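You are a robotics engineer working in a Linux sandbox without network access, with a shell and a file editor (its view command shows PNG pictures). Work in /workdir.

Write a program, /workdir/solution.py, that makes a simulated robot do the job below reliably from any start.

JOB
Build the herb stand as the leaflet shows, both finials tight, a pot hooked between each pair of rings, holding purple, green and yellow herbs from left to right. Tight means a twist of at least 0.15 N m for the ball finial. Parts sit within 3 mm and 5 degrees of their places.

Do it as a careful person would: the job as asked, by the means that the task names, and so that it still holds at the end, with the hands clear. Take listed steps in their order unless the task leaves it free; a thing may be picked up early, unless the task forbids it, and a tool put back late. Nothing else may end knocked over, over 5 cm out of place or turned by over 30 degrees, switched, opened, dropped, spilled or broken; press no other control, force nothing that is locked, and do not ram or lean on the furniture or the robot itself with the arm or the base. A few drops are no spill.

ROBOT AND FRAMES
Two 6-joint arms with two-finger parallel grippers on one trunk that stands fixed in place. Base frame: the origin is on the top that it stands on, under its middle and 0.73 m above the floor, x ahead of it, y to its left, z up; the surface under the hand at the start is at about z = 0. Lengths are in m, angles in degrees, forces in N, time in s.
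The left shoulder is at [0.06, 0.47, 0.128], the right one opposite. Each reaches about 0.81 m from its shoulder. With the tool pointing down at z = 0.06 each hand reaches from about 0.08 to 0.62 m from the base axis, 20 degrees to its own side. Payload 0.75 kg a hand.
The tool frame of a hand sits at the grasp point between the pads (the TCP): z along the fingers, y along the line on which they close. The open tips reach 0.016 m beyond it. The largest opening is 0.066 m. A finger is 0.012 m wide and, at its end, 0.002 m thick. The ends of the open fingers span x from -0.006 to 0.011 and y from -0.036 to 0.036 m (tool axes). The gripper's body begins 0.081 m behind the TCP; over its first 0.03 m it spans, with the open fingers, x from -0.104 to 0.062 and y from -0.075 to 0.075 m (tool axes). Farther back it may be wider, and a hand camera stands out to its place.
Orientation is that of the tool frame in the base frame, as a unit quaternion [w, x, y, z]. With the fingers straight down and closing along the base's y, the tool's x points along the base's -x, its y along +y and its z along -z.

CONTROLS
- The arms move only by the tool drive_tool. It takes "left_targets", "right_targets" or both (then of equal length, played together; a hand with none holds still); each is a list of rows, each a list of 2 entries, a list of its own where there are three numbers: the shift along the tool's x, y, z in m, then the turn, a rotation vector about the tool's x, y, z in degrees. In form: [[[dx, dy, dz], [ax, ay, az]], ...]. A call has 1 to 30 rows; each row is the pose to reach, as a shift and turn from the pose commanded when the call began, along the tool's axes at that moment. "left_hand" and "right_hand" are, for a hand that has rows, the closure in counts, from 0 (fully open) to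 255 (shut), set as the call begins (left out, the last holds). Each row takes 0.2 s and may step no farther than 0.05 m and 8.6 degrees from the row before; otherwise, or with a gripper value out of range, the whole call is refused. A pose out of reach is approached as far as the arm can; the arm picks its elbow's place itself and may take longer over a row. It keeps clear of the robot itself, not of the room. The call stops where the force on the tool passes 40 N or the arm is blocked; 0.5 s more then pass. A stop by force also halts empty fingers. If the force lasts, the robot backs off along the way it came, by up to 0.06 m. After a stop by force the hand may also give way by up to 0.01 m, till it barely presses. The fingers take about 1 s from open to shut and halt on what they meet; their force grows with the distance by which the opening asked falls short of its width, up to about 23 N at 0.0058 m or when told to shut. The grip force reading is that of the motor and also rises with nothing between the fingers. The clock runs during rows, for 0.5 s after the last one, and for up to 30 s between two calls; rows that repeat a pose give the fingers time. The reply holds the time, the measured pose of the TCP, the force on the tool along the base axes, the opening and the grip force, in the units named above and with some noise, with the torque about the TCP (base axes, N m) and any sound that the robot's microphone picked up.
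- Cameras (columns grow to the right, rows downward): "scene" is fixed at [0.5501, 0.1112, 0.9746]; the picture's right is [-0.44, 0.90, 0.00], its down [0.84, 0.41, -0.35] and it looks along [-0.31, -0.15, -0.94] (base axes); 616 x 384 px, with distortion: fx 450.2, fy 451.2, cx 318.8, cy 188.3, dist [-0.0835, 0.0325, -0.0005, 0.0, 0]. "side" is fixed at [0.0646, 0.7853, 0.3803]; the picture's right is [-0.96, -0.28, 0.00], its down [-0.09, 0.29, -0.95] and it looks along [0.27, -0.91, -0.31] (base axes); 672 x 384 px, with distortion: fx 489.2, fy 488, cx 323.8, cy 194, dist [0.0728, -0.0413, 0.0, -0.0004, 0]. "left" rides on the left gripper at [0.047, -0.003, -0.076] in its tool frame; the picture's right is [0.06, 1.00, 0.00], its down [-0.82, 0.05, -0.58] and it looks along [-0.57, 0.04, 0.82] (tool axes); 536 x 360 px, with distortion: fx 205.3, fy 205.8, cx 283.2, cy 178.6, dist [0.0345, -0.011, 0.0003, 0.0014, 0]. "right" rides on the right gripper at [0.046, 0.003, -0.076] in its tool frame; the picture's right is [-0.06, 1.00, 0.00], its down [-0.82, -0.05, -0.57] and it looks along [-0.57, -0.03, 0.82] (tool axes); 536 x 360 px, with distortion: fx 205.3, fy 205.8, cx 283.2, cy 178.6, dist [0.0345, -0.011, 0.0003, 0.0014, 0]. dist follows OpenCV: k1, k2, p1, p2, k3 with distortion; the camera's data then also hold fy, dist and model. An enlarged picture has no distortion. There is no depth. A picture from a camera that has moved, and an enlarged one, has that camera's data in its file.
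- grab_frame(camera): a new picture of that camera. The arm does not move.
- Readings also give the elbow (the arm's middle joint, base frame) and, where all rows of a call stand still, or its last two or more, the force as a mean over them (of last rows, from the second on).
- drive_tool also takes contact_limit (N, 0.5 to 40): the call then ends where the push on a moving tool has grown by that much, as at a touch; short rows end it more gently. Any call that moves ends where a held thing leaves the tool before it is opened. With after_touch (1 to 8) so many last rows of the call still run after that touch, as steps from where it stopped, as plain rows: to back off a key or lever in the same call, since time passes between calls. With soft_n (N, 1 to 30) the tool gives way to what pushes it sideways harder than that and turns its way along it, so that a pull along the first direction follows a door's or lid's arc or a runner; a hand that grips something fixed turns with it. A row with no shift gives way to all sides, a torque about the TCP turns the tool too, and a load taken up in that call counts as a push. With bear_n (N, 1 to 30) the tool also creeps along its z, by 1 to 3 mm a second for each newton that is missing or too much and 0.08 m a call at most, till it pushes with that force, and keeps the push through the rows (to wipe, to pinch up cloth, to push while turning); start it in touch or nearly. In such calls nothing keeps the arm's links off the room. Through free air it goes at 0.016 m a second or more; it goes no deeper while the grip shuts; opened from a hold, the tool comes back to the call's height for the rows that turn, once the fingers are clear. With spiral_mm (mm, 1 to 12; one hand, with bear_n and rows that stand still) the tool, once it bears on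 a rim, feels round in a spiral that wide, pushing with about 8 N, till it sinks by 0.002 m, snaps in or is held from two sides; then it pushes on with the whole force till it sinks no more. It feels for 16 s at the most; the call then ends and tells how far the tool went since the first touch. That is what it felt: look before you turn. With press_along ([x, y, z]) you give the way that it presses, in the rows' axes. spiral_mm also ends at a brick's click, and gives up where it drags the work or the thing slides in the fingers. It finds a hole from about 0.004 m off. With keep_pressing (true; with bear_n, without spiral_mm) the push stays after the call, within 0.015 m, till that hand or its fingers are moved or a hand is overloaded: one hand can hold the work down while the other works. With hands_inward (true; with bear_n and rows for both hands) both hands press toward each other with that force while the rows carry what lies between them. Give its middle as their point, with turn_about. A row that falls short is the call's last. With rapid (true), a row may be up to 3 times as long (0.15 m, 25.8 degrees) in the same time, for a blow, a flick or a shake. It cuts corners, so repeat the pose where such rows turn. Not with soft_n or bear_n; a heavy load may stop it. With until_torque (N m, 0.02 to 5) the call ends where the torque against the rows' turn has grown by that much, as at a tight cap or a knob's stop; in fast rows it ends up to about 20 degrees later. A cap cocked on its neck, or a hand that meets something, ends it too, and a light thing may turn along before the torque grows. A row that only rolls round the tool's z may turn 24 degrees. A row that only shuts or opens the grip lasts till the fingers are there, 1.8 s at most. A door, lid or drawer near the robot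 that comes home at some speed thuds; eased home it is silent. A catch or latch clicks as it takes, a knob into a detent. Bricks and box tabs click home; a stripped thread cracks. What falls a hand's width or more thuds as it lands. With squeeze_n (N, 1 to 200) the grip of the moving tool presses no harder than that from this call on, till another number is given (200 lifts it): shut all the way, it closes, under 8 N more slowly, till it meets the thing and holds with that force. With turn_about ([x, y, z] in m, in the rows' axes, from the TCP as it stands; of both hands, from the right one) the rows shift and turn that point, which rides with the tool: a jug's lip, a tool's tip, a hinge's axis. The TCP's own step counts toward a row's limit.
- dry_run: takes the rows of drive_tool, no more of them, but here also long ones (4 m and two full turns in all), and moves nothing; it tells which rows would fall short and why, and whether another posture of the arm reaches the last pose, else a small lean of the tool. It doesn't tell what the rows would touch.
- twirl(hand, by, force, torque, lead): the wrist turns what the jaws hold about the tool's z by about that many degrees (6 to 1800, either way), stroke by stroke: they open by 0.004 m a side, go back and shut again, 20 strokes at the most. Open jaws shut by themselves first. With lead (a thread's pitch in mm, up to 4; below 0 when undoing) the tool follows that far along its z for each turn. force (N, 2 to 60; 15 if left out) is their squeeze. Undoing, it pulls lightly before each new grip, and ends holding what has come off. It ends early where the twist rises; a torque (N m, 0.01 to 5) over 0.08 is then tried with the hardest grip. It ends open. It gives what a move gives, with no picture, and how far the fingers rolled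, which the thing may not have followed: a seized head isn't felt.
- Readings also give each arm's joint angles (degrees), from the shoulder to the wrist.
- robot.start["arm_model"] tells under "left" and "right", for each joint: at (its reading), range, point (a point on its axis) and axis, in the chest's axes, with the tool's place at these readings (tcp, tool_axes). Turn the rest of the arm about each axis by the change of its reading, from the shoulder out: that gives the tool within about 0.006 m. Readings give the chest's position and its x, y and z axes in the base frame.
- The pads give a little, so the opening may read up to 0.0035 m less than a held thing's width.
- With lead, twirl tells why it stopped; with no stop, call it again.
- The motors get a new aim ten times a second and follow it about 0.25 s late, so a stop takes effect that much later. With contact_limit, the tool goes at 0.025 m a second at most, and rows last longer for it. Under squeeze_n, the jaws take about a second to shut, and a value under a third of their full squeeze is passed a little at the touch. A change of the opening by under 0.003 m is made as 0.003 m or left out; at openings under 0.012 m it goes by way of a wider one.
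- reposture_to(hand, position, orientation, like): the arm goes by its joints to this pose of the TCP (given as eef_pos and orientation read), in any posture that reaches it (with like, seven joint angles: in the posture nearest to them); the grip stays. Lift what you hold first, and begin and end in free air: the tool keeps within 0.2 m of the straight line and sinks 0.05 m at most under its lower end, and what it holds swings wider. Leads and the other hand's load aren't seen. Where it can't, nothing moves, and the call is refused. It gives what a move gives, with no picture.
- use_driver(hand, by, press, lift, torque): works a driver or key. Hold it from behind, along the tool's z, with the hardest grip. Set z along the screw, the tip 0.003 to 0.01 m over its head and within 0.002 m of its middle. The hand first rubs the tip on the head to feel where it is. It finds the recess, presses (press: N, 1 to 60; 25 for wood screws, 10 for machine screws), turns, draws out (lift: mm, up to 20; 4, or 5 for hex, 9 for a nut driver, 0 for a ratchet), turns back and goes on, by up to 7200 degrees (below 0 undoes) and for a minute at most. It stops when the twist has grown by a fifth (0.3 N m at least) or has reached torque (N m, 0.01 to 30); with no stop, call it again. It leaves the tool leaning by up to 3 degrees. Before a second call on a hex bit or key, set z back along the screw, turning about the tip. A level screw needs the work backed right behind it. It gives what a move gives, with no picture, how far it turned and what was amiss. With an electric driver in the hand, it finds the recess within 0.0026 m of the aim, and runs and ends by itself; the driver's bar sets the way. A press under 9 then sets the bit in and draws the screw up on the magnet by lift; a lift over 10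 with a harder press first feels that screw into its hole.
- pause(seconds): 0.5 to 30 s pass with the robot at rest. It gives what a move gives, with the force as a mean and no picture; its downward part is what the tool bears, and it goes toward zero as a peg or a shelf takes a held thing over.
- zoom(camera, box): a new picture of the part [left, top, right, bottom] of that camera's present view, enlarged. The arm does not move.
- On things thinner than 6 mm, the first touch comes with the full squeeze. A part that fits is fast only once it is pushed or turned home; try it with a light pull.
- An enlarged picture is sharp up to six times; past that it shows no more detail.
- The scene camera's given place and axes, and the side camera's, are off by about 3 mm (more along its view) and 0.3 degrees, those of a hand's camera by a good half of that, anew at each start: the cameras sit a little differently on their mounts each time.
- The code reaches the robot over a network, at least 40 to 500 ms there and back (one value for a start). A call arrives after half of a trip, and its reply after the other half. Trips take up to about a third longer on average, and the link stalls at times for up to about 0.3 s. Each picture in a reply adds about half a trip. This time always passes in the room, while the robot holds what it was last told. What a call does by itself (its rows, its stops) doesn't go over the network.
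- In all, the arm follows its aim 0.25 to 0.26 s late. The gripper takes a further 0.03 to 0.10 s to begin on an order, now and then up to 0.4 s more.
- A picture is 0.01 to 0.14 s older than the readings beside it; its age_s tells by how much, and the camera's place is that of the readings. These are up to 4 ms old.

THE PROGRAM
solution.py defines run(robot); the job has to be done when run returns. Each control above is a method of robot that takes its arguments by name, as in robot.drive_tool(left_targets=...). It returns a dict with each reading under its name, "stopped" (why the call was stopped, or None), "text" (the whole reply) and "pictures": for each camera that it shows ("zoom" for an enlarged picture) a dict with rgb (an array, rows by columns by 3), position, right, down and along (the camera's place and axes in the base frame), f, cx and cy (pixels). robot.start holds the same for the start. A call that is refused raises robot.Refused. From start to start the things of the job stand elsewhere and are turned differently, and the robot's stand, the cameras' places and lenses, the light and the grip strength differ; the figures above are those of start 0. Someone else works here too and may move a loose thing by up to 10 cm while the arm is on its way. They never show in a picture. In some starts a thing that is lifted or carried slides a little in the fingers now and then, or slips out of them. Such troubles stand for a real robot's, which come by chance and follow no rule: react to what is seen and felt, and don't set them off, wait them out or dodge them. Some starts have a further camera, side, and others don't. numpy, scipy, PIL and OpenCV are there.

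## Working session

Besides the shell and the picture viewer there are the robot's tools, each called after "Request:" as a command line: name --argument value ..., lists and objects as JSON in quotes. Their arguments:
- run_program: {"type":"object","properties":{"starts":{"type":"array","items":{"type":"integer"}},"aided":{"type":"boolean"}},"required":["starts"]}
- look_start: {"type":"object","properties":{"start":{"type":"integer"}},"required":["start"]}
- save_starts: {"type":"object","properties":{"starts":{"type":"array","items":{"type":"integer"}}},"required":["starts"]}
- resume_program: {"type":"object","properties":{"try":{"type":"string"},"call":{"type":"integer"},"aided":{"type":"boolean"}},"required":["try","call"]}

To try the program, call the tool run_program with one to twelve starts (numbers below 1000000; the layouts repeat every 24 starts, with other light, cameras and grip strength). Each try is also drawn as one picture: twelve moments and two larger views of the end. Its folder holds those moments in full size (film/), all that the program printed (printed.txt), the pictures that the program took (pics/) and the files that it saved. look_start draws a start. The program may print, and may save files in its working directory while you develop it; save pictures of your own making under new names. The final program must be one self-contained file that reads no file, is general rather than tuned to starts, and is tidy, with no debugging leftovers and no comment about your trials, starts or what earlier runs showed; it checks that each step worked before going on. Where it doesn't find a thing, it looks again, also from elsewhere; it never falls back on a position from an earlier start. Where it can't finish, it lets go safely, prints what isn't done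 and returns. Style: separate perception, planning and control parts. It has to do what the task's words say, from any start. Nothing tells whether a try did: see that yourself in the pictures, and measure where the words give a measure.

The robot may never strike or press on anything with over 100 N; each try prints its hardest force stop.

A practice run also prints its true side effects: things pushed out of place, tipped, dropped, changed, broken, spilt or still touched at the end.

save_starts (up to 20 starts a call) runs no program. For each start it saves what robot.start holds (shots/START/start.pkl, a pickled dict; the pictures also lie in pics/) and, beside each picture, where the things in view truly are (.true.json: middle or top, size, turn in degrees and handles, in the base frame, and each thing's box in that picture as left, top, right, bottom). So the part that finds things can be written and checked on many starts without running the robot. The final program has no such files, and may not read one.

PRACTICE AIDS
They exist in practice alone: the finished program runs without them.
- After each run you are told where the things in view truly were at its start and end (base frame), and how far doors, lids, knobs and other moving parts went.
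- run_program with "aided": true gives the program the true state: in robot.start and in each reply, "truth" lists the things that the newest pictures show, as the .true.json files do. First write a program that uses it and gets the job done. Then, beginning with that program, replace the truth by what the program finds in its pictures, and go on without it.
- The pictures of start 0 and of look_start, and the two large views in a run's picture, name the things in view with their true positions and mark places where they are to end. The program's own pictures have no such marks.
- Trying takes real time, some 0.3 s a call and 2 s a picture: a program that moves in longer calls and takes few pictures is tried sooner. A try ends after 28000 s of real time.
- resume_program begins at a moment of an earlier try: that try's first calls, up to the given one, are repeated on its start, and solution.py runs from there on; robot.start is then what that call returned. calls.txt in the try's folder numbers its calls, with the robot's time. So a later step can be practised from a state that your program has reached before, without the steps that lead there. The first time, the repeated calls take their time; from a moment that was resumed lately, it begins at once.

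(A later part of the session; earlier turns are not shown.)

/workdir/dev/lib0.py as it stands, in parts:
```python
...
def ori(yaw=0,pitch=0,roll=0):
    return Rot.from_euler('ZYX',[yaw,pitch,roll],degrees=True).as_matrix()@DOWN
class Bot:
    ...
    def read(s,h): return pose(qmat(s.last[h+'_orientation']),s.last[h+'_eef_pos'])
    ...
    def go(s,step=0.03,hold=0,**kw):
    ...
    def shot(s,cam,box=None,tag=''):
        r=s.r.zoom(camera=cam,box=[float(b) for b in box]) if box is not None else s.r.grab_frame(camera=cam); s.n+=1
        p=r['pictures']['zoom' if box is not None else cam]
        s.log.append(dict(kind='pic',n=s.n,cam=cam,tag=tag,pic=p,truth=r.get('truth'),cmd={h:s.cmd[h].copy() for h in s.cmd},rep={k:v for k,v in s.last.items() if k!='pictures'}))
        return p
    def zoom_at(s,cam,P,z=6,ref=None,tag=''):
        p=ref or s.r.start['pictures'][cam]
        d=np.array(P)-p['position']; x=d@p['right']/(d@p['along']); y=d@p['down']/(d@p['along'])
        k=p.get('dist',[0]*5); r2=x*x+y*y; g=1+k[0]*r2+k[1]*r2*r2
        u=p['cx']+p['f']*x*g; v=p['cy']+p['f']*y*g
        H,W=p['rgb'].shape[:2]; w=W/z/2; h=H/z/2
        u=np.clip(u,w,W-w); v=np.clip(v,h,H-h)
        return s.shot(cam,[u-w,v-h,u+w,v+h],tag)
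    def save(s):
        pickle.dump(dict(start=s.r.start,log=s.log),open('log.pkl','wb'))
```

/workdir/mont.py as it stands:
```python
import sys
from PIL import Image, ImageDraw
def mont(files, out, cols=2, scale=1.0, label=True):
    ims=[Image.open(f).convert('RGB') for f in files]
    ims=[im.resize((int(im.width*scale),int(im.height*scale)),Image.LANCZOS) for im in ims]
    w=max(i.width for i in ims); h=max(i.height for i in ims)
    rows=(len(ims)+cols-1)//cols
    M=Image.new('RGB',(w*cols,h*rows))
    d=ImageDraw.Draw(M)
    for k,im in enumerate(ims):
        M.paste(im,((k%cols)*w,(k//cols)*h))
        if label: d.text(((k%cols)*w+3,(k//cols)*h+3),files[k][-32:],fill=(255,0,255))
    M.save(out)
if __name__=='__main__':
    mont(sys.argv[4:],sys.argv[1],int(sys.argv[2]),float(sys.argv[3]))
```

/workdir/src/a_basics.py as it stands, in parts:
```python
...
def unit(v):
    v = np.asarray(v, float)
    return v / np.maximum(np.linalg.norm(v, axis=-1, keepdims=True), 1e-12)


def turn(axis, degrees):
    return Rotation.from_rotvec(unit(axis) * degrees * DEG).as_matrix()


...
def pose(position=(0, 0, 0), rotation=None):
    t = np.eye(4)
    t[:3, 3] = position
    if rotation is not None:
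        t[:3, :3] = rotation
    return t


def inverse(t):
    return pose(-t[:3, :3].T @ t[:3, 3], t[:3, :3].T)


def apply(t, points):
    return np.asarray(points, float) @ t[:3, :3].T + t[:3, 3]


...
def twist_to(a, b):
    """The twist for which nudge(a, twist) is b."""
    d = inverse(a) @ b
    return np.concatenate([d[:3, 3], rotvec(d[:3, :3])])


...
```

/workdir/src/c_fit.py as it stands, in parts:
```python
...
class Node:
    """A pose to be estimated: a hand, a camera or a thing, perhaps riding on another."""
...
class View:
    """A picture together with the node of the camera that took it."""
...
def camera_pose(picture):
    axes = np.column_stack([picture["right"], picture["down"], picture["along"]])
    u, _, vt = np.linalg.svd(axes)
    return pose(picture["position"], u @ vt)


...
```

```bash
cd /workdir; cat > dev/kin1.py <<'E'
exec(open('/workdir/dev/geo.py').read())
np.set_printoptions(linewidth=200,suppress=True,precision=2)
est=pickle.load(open('dev/est.pkl','rb'))
def tool(rep,h):
    q=rep[h+'_orientation']; return pose(rep[h+'_eef_pos'],Rotation.from_quat([*q[1:],q[0]]).as_matrix())
J6=[0,1,3,4,5,6]
def fk(m,q,chest):
    T=pose(chest); ax=[];pt=[]
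    for j in J6:
        a=unit(m['axis'][j]); p=np.array(m['point'][j]); ax.append(T[:3,:3]@a); pt.append(apply(T,p))
        R=turn(a,q[j]-m['at'][j]); T=T@pose(p-R@p,R)
    u,_,vt=np.linalg.svd(np.array(m['tool_axes']).T)
    return T@pose(m['tcp'],u@vt),np.array(ax),np.array(pt)
for r in ['006_start24','006_start5','006_start2']:
    d=pickle.load(open(f'runs/{r}/log.pkl','rb'))
    for h in HANDS:
        m=d['start']['arm_model'][h]; A=[];b=[];Q=[];E=[];fe=[];ce=[]
        qp=None;dq=[]
        for e in d['log']:
            if e['kind']=='move':
                q=np.array(e['rep'][h+'_joint angles']); last=(q-qp)[J6] if qp is not None else np.zeros(6); qp=q
            if e['kind']!='pic' or e['cam']!=h: continue
            T=tool(e['rep'],h); F,ax,pt=fk(m,q,e['rep']['chest position']); fe.append(twist_to(T,F)); ce.append(twist_to(e['cmd'][h],T))
            Jq=np.r_[(np.cross(ax,T[:3,3]-pt)@T[:3,:3]).T,(ax@T[:3,:3]).T]
            tw=twist_to(T,est[(r,e['n'])]); E.append((Jq,tw)); Q.append(q[J6]); dq.append(last)
            W=np.diag([1e3]*3+[300]*3)
            A.append(W@np.c_[Jq*DEG,np.eye(6)[:,:3]*MM,np.r_[T[:3,:3].T,np.zeros((3,3))]*MM]); b.append(W@tw)
        A=np.concatenate(A);b=np.concatenate(b)
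        x=np.linalg.solve(A.T@A+np.diag([.1]*6+[.3]*3+[1]*3),A.T@b)
        print(r,h,'dq',x[:6],'cam',x[6:9],'base',x[9:],'res',(b-A@x).reshape(-1,6).std(0)/[1,1,1,5.2,5.2,5.2],'fkerr',np.abs(fe).max(0)*[1e3,1e3,1e3,57,57,57])
        print('    cmd err rms',np.sqrt(np.median(np.square(ce),0))*[1e3,1e3,1e3,57,57,57])
        if r=='006_start5':
          for (Jq,tw),q,l in zip(E,Q,dq):
            tw=tw.copy(); tw[:3]-=x[6:9]*MM
            print('   ',np.linalg.solve(Jq,tw)/DEG,np.round(q),np.round(l))
E
python3 dev/kin1.py
```

```text
006_start24 left dq [ 0.04  0.51 -0.61 -1.32  2.31 -2.37] cam [ 3.25 -1.89 -2.53] base [ 3.89 -0.84  0.7 ] res [0.61 0.88 0.66 0.07 0.07 0.05] fkerr [0.65 0.4  0.45 0.11 0.14 0.17]
    cmd err rms [1.1  0.95 1.15 0.23 0.34 0.16]
006_start24 right dq [-1.18  0.21 -0.5   2.06  2.27 -0.4 ] cam [ 0.04  0.68 -1.81] base [ 3.99 -1.33  0.23] res [0.7  0.79 0.43 0.16 0.13 0.06] fkerr [0.76 0.51 0.78 0.16 0.12 0.14]
    cmd err rms [ 5.91  6.02 43.2   0.23  0.38  0.3 ]
006_start5 left dq [ 1.63  0.1  -0.29 -3.78 -1.87  1.06] cam [ 0.83  0.21 -0.38] base [-5.04 -1.42 -0.26] res [0.76 0.55 0.5  0.13 0.08 0.07] fkerr [0.55 0.52 0.5  0.12 0.13 0.08]
    cmd err rms [1.2  1.4  0.9  0.24 0.29 0.15]
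    [ 2.28 -0.6   0.66 -4.01 -2.03  1.64] [34.  8. 82.  0. 91. 34.] [ 26.  16.  -5.  -0. -11.  25.]
    [ 2.37 -0.42  0.31 -3.9  -1.98  1.79] [51.  7. 82.  0. 91. 51.] [16. -0.  0. -0. -0. 16.]
    [ 2.17 -0.58  0.59 -3.64 -2.19  1.45] [48. 13. 93.  0. 74. 48.] [ -2.   5.  10.   0. -17.  -2.]
    [ 2.45 -0.12  0.09 -3.91 -2.    1.92] [60. 12. 95.  0. 73. 60.] [12. -0.  2. -0. -1. 12.]
    [ 2.2   0.17 -0.27 -3.81 -1.94  1.61] [72. 25. 76. -0. 80. 72.] [ 11.  12. -19.  -0.   6.  11.]
    [ 2.15  0.13 -0.18 -3.55 -2.14  1.63] [ 72.  25.  75.  -0.  80. -18.] [  0.   0.  -0.   0.   0. -90.]
    [ 2.37  0.08 -0.16 -3.52 -2.08  1.74] [ 67.   9. 101.  -0.  71. -23.] [ -5. -16.  25.   0.  -8.  -5.]
    [ 2.37  0.06 -0.11 -3.47 -2.08  1.7 ] [ 67.  10. 105.  -0.  64. -23.] [ 0.  2.  4.  0. -7. -0.]
    [ 2.05 -0.56  1.05 -3.64 -2.65  1.52] [ 61.  36.  43.  -0. 102. -29.] [ -6.  25. -62.   0.  38.  -6.]
    [ 1.92 -5.62 11.32 -3.6  -7.9   1.2 ] [ 52.  57.  16.   0. 106. -38.] [ -9.  22. -26.   0.   4.  -9.]
    [ 2.19 -0.02  0.04 -3.64 -2.17  1.62] [ 65.  32.  69.  -0.  80. -25.] [ 13. -25.  53.  -0. -26.  12.]
    [ 2.18 -0.17  0.27 -3.8  -2.23  1.62] [ 65.  31.  46.  -0. 103.  20.] [  0.  -1. -23.  -0.  23.  45.]
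    [ 2.18 -0.01  0.03 -3.89 -1.99  1.58] [ 65.  31.  46.  -0. 103.  65.] [ 0.  0. -0.  0.  0. 45.]
    [ 2.27 -0.06  0.18 -4.   -1.97  1.65] [ 65.  32.  45.  -0. 103. 110.] [ 0.  0. -0.  0.  0. 45.]
    [ 2.33 -0.04 -0.05 -3.8  -1.65  1.72] [ 60.  11.  78.  -0.  92. 149.] [ -6. -20.  33.   0. -12.  39.]
    [ 2.25 -0.39  0.49 -3.82 -2.38  1.57] [ 52.  18.  70.  16. 105.  54.] [ -8.   7.  -8.  16.  13. -95.]
    [ 2.59  0.29 -0.47 -3.88 -1.38  1.94] [ 77.   2.  93. -19.  82.  79.] [ 25. -16.  23. -35. -22.  24.]
    [ 2.89 -0.24  0.03 -3.94 -1.88  2.37] [ 60. -12. 108.  -0.  83.  60.] [-17. -13.  16.  19.   1. -19.]
    [ 3.09 -0.75  0.33 -4.05 -1.67  2.69] [ 37. -20. 116.   0.  84.  38.] [-22.  -8.   8.   1.   1. -22.]
    [ 2.95 -0.75  0.31 -3.86 -1.78  2.49] [ 37. -20. 116.   0.  84. -22.] [ -0.   0.   0.   0.   0. -60.]
    [ 2.73 -0.36  0.17 -3.68 -1.85  2.15] [ 48. -11. 104.   0.  87. -71.] [ 11.   9. -12.   0.   3. -49.]
    [ 3.   -0.46  0.31 -4.11 -1.97  2.51] [ 49. -11. 104.  -0.  87.  48.] [  0.   0.  -0.  -0.   0. 120.]
006_start5 right dq [-0.02 -0.05 -0.46 -0.27  1.57 -3.05] cam [-4.68  1.03  3.17] base [ 3.9  -1.1  -0.45] res [0.9  0.82 0.72 0.14 0.11 0.18] fkerr [0.48 0.59 0.51 0.1  0.18 0.12]
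    cmd err rms [ 5.89  4.83 45.91  0.21  0.37  0.23]
    [-0.33  0.65 -1.03 -0.4   1.73 -3.44] [38. 12. 76.  0. 92. 38.] [ 29.  21. -10.  -0. -10.  29.]
    [-0.62  0.38 -0.95 -0.12  1.75 -3.65] [54. 12. 76.  0. 92. 54.] [16.  0. -1. -0.  0. 16.]
    [-0.53  0.22 -0.81  0.07  1.78 -3.85] [51. 17. 86.  0. 76. 51.] [ -2.   5.  11.   0. -16.  -2.]
    [-0.38  0.08 -0.54 -0.27  1.53 -3.57] [63. 18. 87. -0. 76. 62.] [11.  0.  1. -0. -0. 11.]
    [-0.35 -0.01 -0.57 -0.25  1.55 -3.5 ] [73. 32. 64. -0. 84. 73.] [ 10.  15. -24.  -0.   9.  10.]
    [-0.42  0.06 -0.65 -0.25  1.63 -3.64] [ 73.  32.  63.  -0.  84. -17.] [  0.   0.  -0.  -0.   0. -90.]
    [-0.56  0.06 -0.55 -0.2   1.53 -3.89] [ 69.  15.  93.  -0.  74. -21.] [ -4. -18.  29.   0. -11.  -4.]
    [-0.52  0.03 -0.47 -0.22  1.48 -3.92] [ 69.  16.  97.  -0.  67. -21.] [-0.  1.  4.  0. -7.  0.]
    [-0.43 -1.01  1.95 -0.14  0.48 -3.24] [ 63.  50.  16.  -0. 114. -27.] [ -6.  35. -81.   0.  47.  -6.]
    [-0.36 -0.46  0.59 -0.21  1.04 -3.17] [ 60.  53.  15.  -0. 113. -29.] [-3.  3. -1.  0. -1. -2.]
    [-0.45  0.02 -0.6  -0.26  1.58 -3.57] [ 75.  31.  61.  -0.  89. -15.] [ 14. -22.  46.   0. -23.  14.]
    [-0.61 -0.33  0.03 -0.02  1.29 -3.22] [ 75.  42.  17.  -0. 122.  29.] [  0.  10. -44.  -0.  33.  45.]
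    [-0.64 -0.86  1.06  0.03  0.7  -3.18] [ 75.  42.  16.  -0. 122.  74.] [ 0.  1. -1.  0.  0. 45.]
    [-0.46 -2.51  4.38 -0.22 -1.04 -3.21] [ 75.  42.  16.  -0. 122. 119.] [ 0.  0.  0.  0.  0. 45.]
    [-0.66  0.07 -0.57 -0.37  1.46 -3.68] [ 71.  11.  68.  -0. 102. 161.] [ -4. -31.  53.   0. -21.  41.]
    [-0.66  0.23 -0.77 -0.26  1.86 -3.47] [ 63.  15.  64.  18. 110.  68.] [ -9.   4.  -4.  18.   8. -93.]
    [-0.93 -0.49 -0.14 -0.11  0.98 -3.84] [ 90.   6.  78. -20.  97.  87.] [ 27.  -9.  14. -38. -13.  19.]
    [-1.1  -0.39  0.07 -0.26  1.09 -4.17] [ 76. -13.  99.  -0.  93.  76.] [-14. -18.  22.  20.  -4. -11.]
    [-1.35  0.1  -0.39 -0.16  1.35 -4.36] [ 63. -22. 108.   0.  95.  63.] [-13.  -9.   9.   0.   1. -13.]
    [-1.74  0.25 -0.65 -0.02  1.66 -4.81] [ 64. -22. 108.  -0.  94.   4.] [  1.   0.  -0.  -0.  -0. -59.]
    [-1.19  0.12 -0.6  -0.25  1.67 -4.22] [ 70.  -9.  92.  -0.  97. -50.] [  6.  13. -16.   0.   2. -54.]
    [-0.96 -0.08 -0.24 -0.26  1.27 -3.93] [70. -9. 92. -0. 97. 69.] [  0.   0.  -0.   0.   0. 119.]
006_start2 left dq [-0.57 -0.13 -0.42  1.76  1.14 -2.85] cam [-1.94  0.72  1.01] base [ 2.51  1.86 -0.41] res [0.54 0.63 0.6  0.13 0.14 0.08] fkerr [0.53 0.28 0.66 0.16 0.12 0.13]
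    cmd err rms [25.11 23.4  31.1   0.33  0.43  0.23]
006_start2 right dq [-1.33 -0.37  0.04  4.55 -0.61 -2.44] cam [-0.81 -0.12 -0.79] base [-1.08 -3.93 -0.03] res [0.35 0.42 0.4  0.11 0.12 0.08] fkerr [0.35 0.49 0.6  0.12 0.12 0.1 ]
    cmd err rms [ 3.08  1.65 35.28  0.24  0.42  0.11]
```

```bash
cd /workdir
cat dev/lib0.py > solution.py; cat >> solution.py <<'E'
def run(robot):
    b=Bot(robot)
    np.set_printoptions(precision=2,suppress=True,linewidth=200)
    fx,fy=[t for t in robot.start['truth'] if t['name']=='herb stand foot'][0]['centre'][:2]
    b.go(left=pose(ori(-90),[fx-.02,fy+.09,.2]),right=pose(ori(90,-35),[fx-.02,fy-.12,.2]))
    b.shot('right');b.shot('right',[150,100,418,280])
    b.go(left=pose(ori(0),[fx-.02,fy+.09,.2]))
    b.shot('right');b.shot('right',[150,100,418,280])
    b.zoom_at('side',[fx-.02,fy+.09,.24],4)
    b.go(left=pose(ori(-90),[fx-.02,fy+.09,.2]))
    b.zoom_at('side',[fx-.02,fy+.09,.24],4)
    b.go(left=pose(ori(0),[fx+.05,fy+.42,.15]),right=pose(ori(0),[fx+.05,fy-.1,.22]))
    for c in (0,80,160,220,255,0):
        r=b.go(left=b.cmd['left'],right=b.cmd['right'],left_hand=c,right_hand=c,hold=5)
        print(c,r['left_finger_gap'],r['left_finger_force'],r['right_finger_gap'])
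        b.shot('left'); b.shot('left',[150,80,418,260]); b.shot('right')
    def err(h,T):
        R=b.read(h); return np.r_[(T[:3,3]-R[:3,3])*1e3,Rot.from_matrix(T[:3,:3]@R[:3,:3].T).as_rotvec(degrees=True)]
    h='left'
    for T in [pose(ori(-90),[fx,fy,.22]),pose(ori(-89.5),[fx+.001,fy,.22]),pose(ori(0),[fx,fy+.12,.2]),pose(ori(0),[fx+.002,fy+.119,.2])]:
        b.go(left=T); print('new')
        for i in range(5):
            e=err(h,T); print(e,b.last['left_ft_force'],b.last['left_joint angles'])
            C=b.cmd[h].copy(); C[:3,3]+=e[:3]/1e3; C[:3,:3]=Rot.from_rotvec(e[3:],degrees=True).as_matrix()@C[:3,:3]
            b.go(left=C)
    b.go(left=pose(ori(0),[fx,fy+.08,.1]),left_hand=255)
    b.go(left=pose(ori(0),[fx,fy+.08,.06]))
    for z in np.arange(.058,.028,-.002):
        r=b.go(left=pose(ori(0),[fx,fy+.08,z])); print(round(z,3),r['left_eef_pos'],r['left_ft_force'],r['stopped'])
        if r['stopped']: break
        if round(z*1000)%6==0: b.shot('left')
    b.go(left=pose(ori(0),[fx,fy+.08,.07]))
    r=b.go(left=pose(ori(0),[fx,fy+.08,.03]),contact_limit=5); print(r['text'])
    r=b.go(left=b.cmd['left']); print(r['left_eef_pos'],r['left_ft_force'])
    b.cmd['left']=b.read('left'); b.go(left=pose(ori(0),[fx,fy+.08,.1])); print(b.last['left_eef_pos'])
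    print(robot.dry_run(left_targets=[[[0,-.6,0],[0,0,0]]])['text'])
    b.save()
E
```

```text
(no output)
```

Request:
run_program --starts '[24]' --aided true

```text
start 24: the program ran to its end; ended at 97 s after 85 calls; force stops 0; side effects: none; picture: runs/007_start24/film.png
truly, at the start (base frame, m): name plate middle [0.425, 0.017, 0.026], turned -90.0 degrees; square post middle [0.39, -0.208, 0.086], turned -90.0 degrees; square rail middle [0.214, 0.017, 0.026], turned -90.0 degrees; hanging pot middle [0.37, 0.321, 0.049], turned -69.0 degrees; round rail middle [0.156, 0.017, 0.024], turned -90.0 degrees; purple lavender bunch middle [0.142, -0.242, 0.06], turned 77.0 degrees; yellow camomile bunch middle [0.403, -0.287, 0.06], turned -136.0 degrees; hanging pot middle [0.261, 0.337, 0.049], turned -90.0 degrees; green basil bunch middle [0.229, -0.338, 0.06], turned -76.0 degrees; square post middle [0.39, 0.242, 0.086], turned -90.0 degrees; hanging pot middle [0.216, 0.242, 0.049], turned -90.0 degrees; ball finial middle [0.316, 0.257, 0.021], turned 81.0 degrees; ball finial middle [0.31, -0.208, 0.027], turned -90.0 degrees; herb stand foot middle [0.31, 0.017, 0.032], turned -90.0 degrees; white work board middle [0.29, 0.017, 0.017], turned -90.0 degrees; leaflet middle [0.59, -0.017, 0.133], turned -90.0 degrees
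truly, at the end (base frame, m): name plate middle [0.425, 0.017, 0.026], turned -90.0 degrees; square post middle [0.39, -0.208, 0.086], turned -90.0 degrees; square rail middle [0.214, 0.017, 0.026], turned -90.0 degrees; hanging pot middle [0.37, 0.321, 0.049], turned -69.0 degrees; round rail middle [0.156, 0.017, 0.024], turned -90.0 degrees; purple lavender bunch middle [0.142, -0.242, 0.06], turned 77.0 degrees; yellow camomile bunch middle [0.403, -0.287, 0.06], turned -136.0 degrees; hanging pot middle [0.261, 0.337, 0.049], turned -90.0 degrees; green basil bunch middle [0.229, -0.338, 0.06], turned -76.0 degrees; square post middle [0.39, 0.242, 0.086], turned -90.0 degrees; hanging pot middle [0.216, 0.242, 0.049], turned -90.0 degrees; ball finial middle [0.316, 0.256, 0.021], turned 81.0 degrees; ball finial middle [0.31, -0.208, 0.027], turned -90.0 degrees; herb stand foot middle [0.31, 0.017, 0.032], turned -90.0 degrees; white work board middle [0.29, 0.017, 0.017], turned -90.0 degrees; leaflet middle [0.59, -0.017, 0.133], turned -90.0 degrees
.1, 53.2]
[ 0.3   0.7   1.3   0.   -0.23  0.34] [-3.6, 4.8, -2.1] [53.0, 11.7, 0.0, 80.3, 0.2, 88.0, 52.5]
[-0.1   0.8   1.2  -0.11 -0.11  0.11] [0.2, 0.8, -0.2] [53.0, 11.8, 0.0, 80.3, 0.1, 88.1, 52.8]
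[-0.7   0.4   1.1  -0.11 -0.11  0.  ] [-0.6, 1.5, -0.5] [52.9, 11.8, 0.0, 80.2, 0.1, 88.1, 52.8]
[-0.8  0.5  0.9  0.   0.   0. ] [0.2, 0.0, -1.0] [52.9, 11.8, 0.0, 80.2, 0.0, 88.1, 52.8]
0.058 [0.3127, 0.0967, 0.0632] [0.8, -1.2, 1.9] None
0.056 [0.3125, 0.097, 0.0609] [0.8, -1.0, 3.4] None
0.054 [0.3126, 0.0969, 0.0592] [-0.2, -0.3, 1.7] None
0.052 [0.3127, 0.0965, 0.0576] [1.1, -0.7, 1.7] None
0.05 [0.3126, 0.0967, 0.056] [1.0, -0.4, 2.1] None
0.048 [0.3126, 0.0967, 0.053] [0.7, -0.2, 1.0] None
0.046 [0.3125, 0.0966, 0.0513] [-0.3, -0.2, 2.8] None
0.044 [0.3129, 0.0961, 0.0495] [1.2, -0.9, 2.9] None
0.042 [0.3129, 0.0961, 0.0474] [1.5, -0.2, 3.1] None
0.04 [0.312, 0.0957, 0.0451] [0.6, -0.3, 2.9] None
0.038 [0.312, 0.0957, 0.045] [-0.4, 1.0, 8.9] None
0.036 [0.312, 0.0957, 0.0449] [-0.4, 1.2, 14.5] None
0.034 [0.3121, 0.0956, 0.0449] [-1.9, 2.8, 16.9] None
0.032 [0.3121, 0.0956, 0.0449] [-2.2, 1.8, 19.1] None
0.03 [0.3121, 0.0956, 0.0449] [-4.0, 5.5, 21.3] None
STOP stopped in row 2 (left hand): the force on the tool changed by as much as was asked; the commanded pose now lies on the row's line, as far along as the tool got
t: 94.5
left_eef_pos: [0.3119, 0.0962, 0.0449]
left_orientation: [0.004, 0.001, 1.0, 0.0]
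left_ft_force: [-0.9, 1.8, -0.4]
left_torque: [-0.12, -0.03, 0.03]
left_finger_gap: 0.0
left_finger_force: 23.0
left_joint angles: [56.2, 24.8, 0.0, 91.0, -0.4, 63.9, 56.2]
left_elbow: [0.16, 0.3211, 0.375]
right_eef_pos: [0.3607, -0.0837, 0.2201]
right_orientation: [0.0, 0.001, 1.0, -0.001]
right_ft_force: [0.5, 0.1, 0.0]
right_torque: [-0.02, 0.0, -0.02]
right_finger_gap: 0.0655
right_finger_force: 0.0
right_joint angles: [52.1, 28.5, 0.0, 50.6, 0.0, 101.0, 52.1]
right_elbow: [0.1799, -0.316, 0.363]
left joints allow a turn about the tool's z of: [230.0, -120.0]
chest position: [0.0002, -0.0001, 0.128]
chest axes: [[1.0, 0.0, 0.0], [0.0, 1.0, 0.0], [0.0, 0.0, 1.0]]
stopped in row 2 (left hand): the force on the tool changed by as much as was asked; the commanded pose now lies on the row's line, as far along as the tool got
[0.3119, 0.0963, 0.0449] [0.6, -1.2, 0.3]
[0.309, 0.0991, 0.0902]
left hand would fall short: row 1 (row 1: the arm would meet the other arm; short by 0.509 m and 0.0 degrees; no clear posture reaches the last pose from here)
```

```bash
cd /workdir; head -32 runs/007_start24/printed.txt; R=runs/007_start24/pics; python3 mont.py v/m.png 3 1 $(ls $R/*.png | grep -v '/000' | sed -n '1,8p;10p;13p;16p;19p')
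```

```text
0 0.0661 0.1 0.0661
80 0.045 0.0 0.045
160 0.025 0.1 0.025
220 0.0101 0.0 0.0101
255 0.0 26.1 0.0
0 0.0661 0.0 0.0655
new
[-2.1  -4.6  -2.1  -0.65  0.32 -0.89] [-5.0, 11.0, -3.1] [60.9, 37.7, 0.0, 34.3, -0.7, 108.4, -28.5]
[-5.3  -2.1  -1.6  -0.08  0.24 -0.73] [-4.0, 13.4, -2.8] [60.6, 38.7, 0.0, 32.5, -0.3, 108.8, -28.9]
[-6.    0.9   0.3   0.89  0.24 -0.65] [6.7, -4.1, 8.8] [60.5, 38.5, 0.0, 33.4, 0.2, 107.4, -28.8]
[-4.   -1.9  -0.3   0.08  0.08 -0.73] [0.0, 7.1, 4.5] [60.6, 38.1, 0.0, 33.8, 0.0, 108.0, -28.7]
[-3.8  -2.2  -0.5  -0.    0.16 -0.81] [4.6, 2.0, 6.8] [60.7, 38.2, 0.0, 33.7, -0.1, 108.1, -28.6]
new
[-3.7  -3.2  -2.6  -0.33  0.32 -0.15] [-6.1, 12.6, -4.1] [60.6, 38.5, 0.0, 32.6, -0.5, 109.0, -28.9]
[-4.4  -0.4  -1.6   0.24  0.24 -0.47] [2.5, 0.0, 6.9] [60.6, 38.8, 0.0, 32.4, -0.1, 108.5, -28.5]
[-2.9  -1.2  -0.3   0.32  0.   -0.96] [-2.6, 9.2, 0.3] [60.6, 37.9, 0.0, 34.3, 0.1, 107.5, -28.0]
[-3.   -2.4  -1.2  -0.16  0.32 -0.96] [-0.2, 7.4, 2.3] [60.7, 38.2, 0.0, 33.5, -0.4, 108.4, -28.0]
[-2.6  -1.9  -1.   -0.24  0.08 -0.96] [-2.6, 14.4, -0.3] [60.7, 38.6, 0.0, 32.9, -0.2, 108.8, -28.0]
new
[-1.8   2.1   4.7  -0.92 -0.34  0.34] [5.7, -6.1, 1.5] [53.2, 12.4, 0.0, 80.1, -0.2, 88.4, 52.8]
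[ 0.7  -0.3  -0.1   0.11  0.23  0.11] [3.8, -5.7, 1.3] [53.2, 10.9, 0.0, 81.3, -0.1, 87.6, 53.0]
[ 0.8  -0.4  -0.2   0.11  0.23  0.11] [3.7, -4.5, 0.6] [53.2, 10.9, 0.0, 81.3, -0.1, 87.6, 53.0]
[ 1.4  -0.9  -0.3   0.23 -0.23 -0.11] [-0.5, 0.5, -2.7] [53.0, 10.8, 0.0, 81.3, 0.3, 87.8, 53.1]
[ 0.6  -1.3  -2.6   0.23  0.   -0.34] [-3.2, 3.0, -3.2] [53.0, 10.8, 0.0, 80.9, 0.2, 88.1, 53.4]
new
[ 1.5  -2.   -1.7  -0.11  0.34 -0.11] [-3.5, 5.0, -1.6] [53.1, 11.0, 0.0, 80.8, -0.3, 88.1, 53.2]
[ 0.3   0.7   1.3   0.   -0.23  0.34] [-3.6, 4.8, -2.1] [53.0, 11.7, 0.0, 80.3, 0.2, 88.0, 52.5]
[-0.1   0.8   1.2  -0.11 -0.11  0.11] [0.2, 0.8, -0.2] [53.0, 11.8, 0.0, 80.3, 0.1, 88.1, 52.8]
[-0.7   0.4   1.1  -0.11 -0.11  0.  ] [-0.6, 1.5, -0.5] [52.9, 11.8, 0.0, 80.2, 0.1, 88.1, 52.8]
[-0.8  0.5  0.9  0.   0.   0. ] [0.2, 0.0, -1.0] [52.9, 11.8, 0.0, 80.2, 0.0, 88.1, 52.8]
0.058 [0.3127, 0.0967, 0.0632] [0.8, -1.2, 1.9] None
0.056 [0.3125, 0.097, 0.0609] [0.8, -1.0, 3.4] None
```

View /workdir/v/m.png

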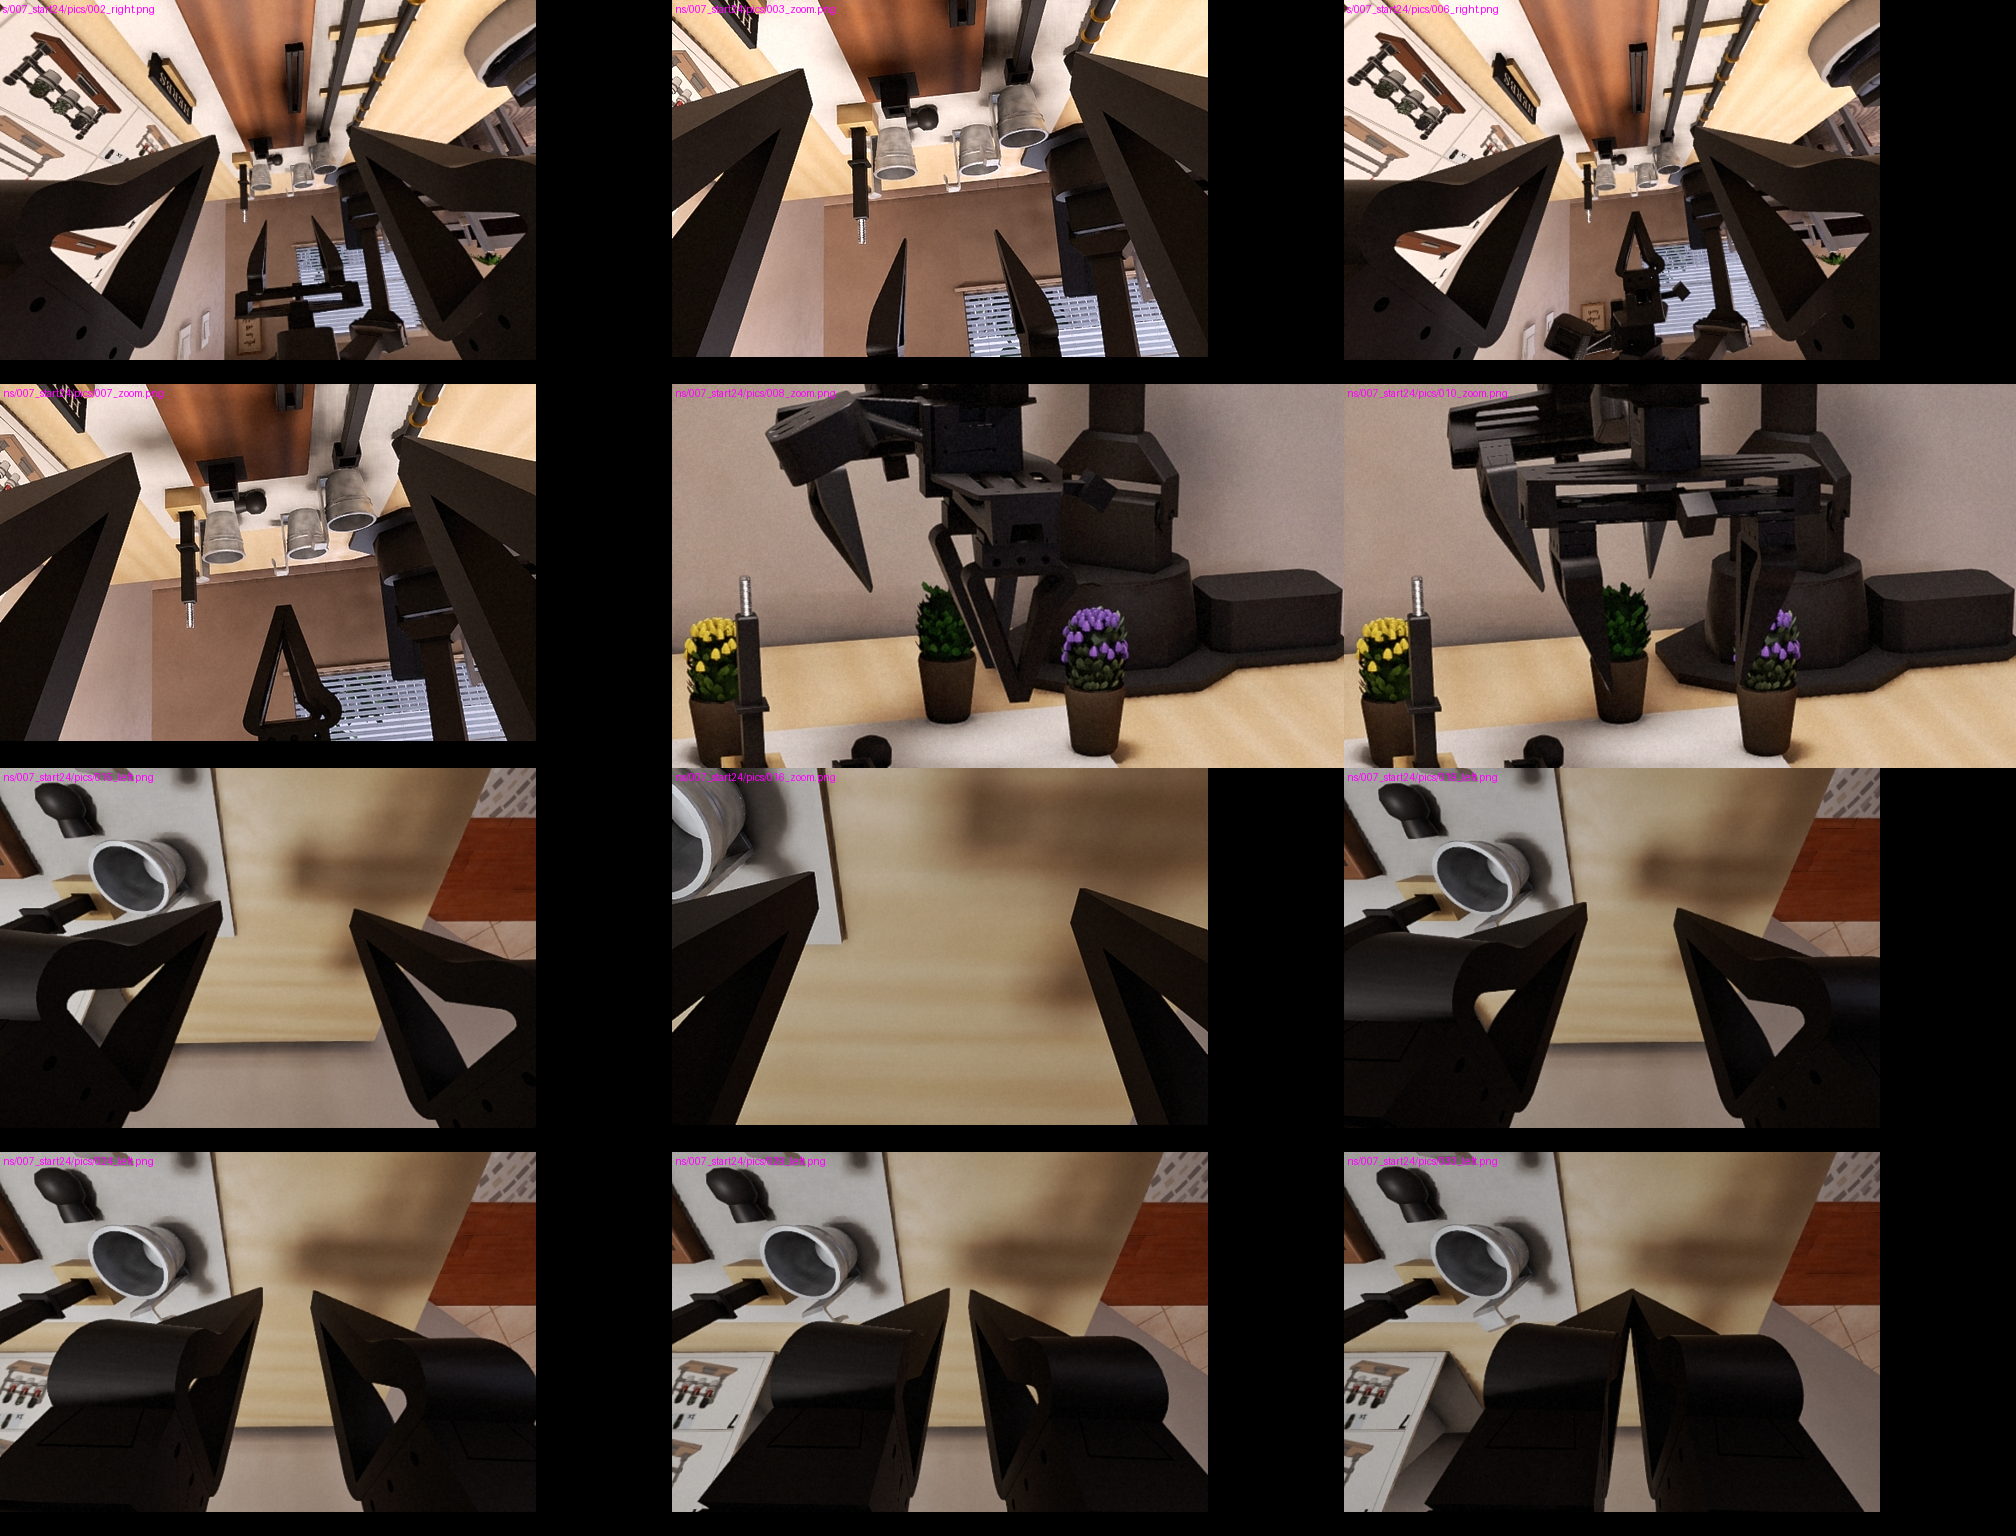

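```bash
cd /workdir; cat > dev/t2.py <<'E'
exec(open('/workdir/dev/geo.py').read())
np.set_printoptions(linewidth=200,suppress=True,precision=1)
def tool(rep,h):
    q=rep[h+'_orientation']; return pose(rep[h+'_eef_pos'],Rotation.from_quat([*q[1:],q[0]]).as_matrix())
d=pickle.load(open('runs/007_start24/log.pkl','rb'))
E=[e for e in d['log'] if e['kind']=='pic' and e['cam']=='left' and 'dist' in e['pic']]
e=E[0]; M=inverse(tool(e['rep'],'left'))@camera_pose(e['pic']); print(M*1000)
for s in range(3):
  dd=pickle.load(open(f'shots/{s}/start.pkl','rb'))
  for h in HANDS: print(h,(inverse(tool(dd,h))@camera_pose(dd['pictures'][h]))[:3].ravel()*1000,dd['pictures'][h]['f'],dd['pictures'][h]['cx'],dd['pictures'][h]['dist'])
M[:3,3]+=np.array([3.25,-1.89,-2.53])*MM
v=View(e['pic'],Node(M))
def tri(obs,s=1):
    A=[];b=[]
    for g,px in obs:
        r=v.ray(np.array(px,float)); o=M[:3,3]-[0,s*g/2000,0]; P=np.eye(3)-np.outer(r,r); A.append(P); b.append(P@o)
    return np.linalg.lstsq(np.concatenate(A),np.concatenate(b),rcond=None)[0]*1000
print('A',tri([(66,(354,141)),(45,(333,140)),(25,(314,139)),(10,(298,138))]))
print('A-',tri([(66,(222,134)),(45,(243,135)),(25,(263,136)),(10,(278,137))],-1))
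print('B',tri([(66,(351,157)),(45,(330,157)),(25,(311,156)),(10,(296,155))]))
print('C',tri([(66,(428,351)),(45,(394,350)),(25,(362,348)),(10,(336,347))]))
print('Kout',tri([(10,(497,240)),(0,(460,238))]))
print('Kout-',tri([(25,(48,215)),(10,(98,218)),(0,(140,220))],-1))
print('Ktop-',tri([(25,(90,167)),(10,(138,169)),(0,(174,171))],-1))
import cv2
from PIL import Image
Image.fromarray(np.concatenate([cv2.resize((255*(E[k]['pic']['rgb']/255)**.5).astype(np.uint8),None,fx=1.7,fy=1.7) for k in (1,3)],1)).save('v/m.png')
E
python3 dev/t2.py
```

```text
[[  60.5 -817.4 -572.9   46.2]
 [ 998.2   50.    34.2   -2.6]
 [   0.7 -573.9  818.9  -76. ]
 [   0.     0.     0.  1000. ]]
left [  59.7 -816.9 -573.7   46.6  998.2   49.    34.    -2.9    0.4 -574.7  818.3  -75.6] 205.3 283.2 [ 0. -0.  0.  0.  0.]
right [ -60.7 -817.7 -572.4   46.3  998.2  -48.9  -36.1    3.4    1.5 -573.6  819.2  -76.2] 205.3 283.2 [ 0. -0.  0.  0.  0.]
left [  60.6 -816.5 -574.1   46.5  998.2   50.9   32.9   -2.5    2.4 -575.   818.1  -75.4] 205.3 283.2 [ 0. -0.  0.  0.  0.]
right [ -61.4 -816.8 -573.6   46.1  998.1  -49.1  -36.9    2.4    2.  -574.8  818.3  -76. ] 205.3 283.2 [ 0. -0.  0.  0.  0.]
left [  60.  -816.9 -573.7   46.5  998.2   49.    34.7   -2.8   -0.2 -574.8  818.3  -75.9] 205.3 283.2 [ 0. -0.  0.  0.  0.]
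right [ -60.3 -816.4 -574.3   45.9  998.2  -48.6  -35.6    2.8    1.2 -575.4  817.8  -76.2] 205.3 283.2 [ 0. -0.  0.  0.  0.]
A [ 7.7  0.5 17.1]
A- [ 7.   0.3 18.6]
B [-0.  -0.1 13.8]
C [-27.3  11.2 -55.9]
Kout [ 28.2  20.5 -59.9]
Kout- [ 26.5 -23.9 -57.5]
Ktop- [ 30.8 -20.7 -51.2]
```

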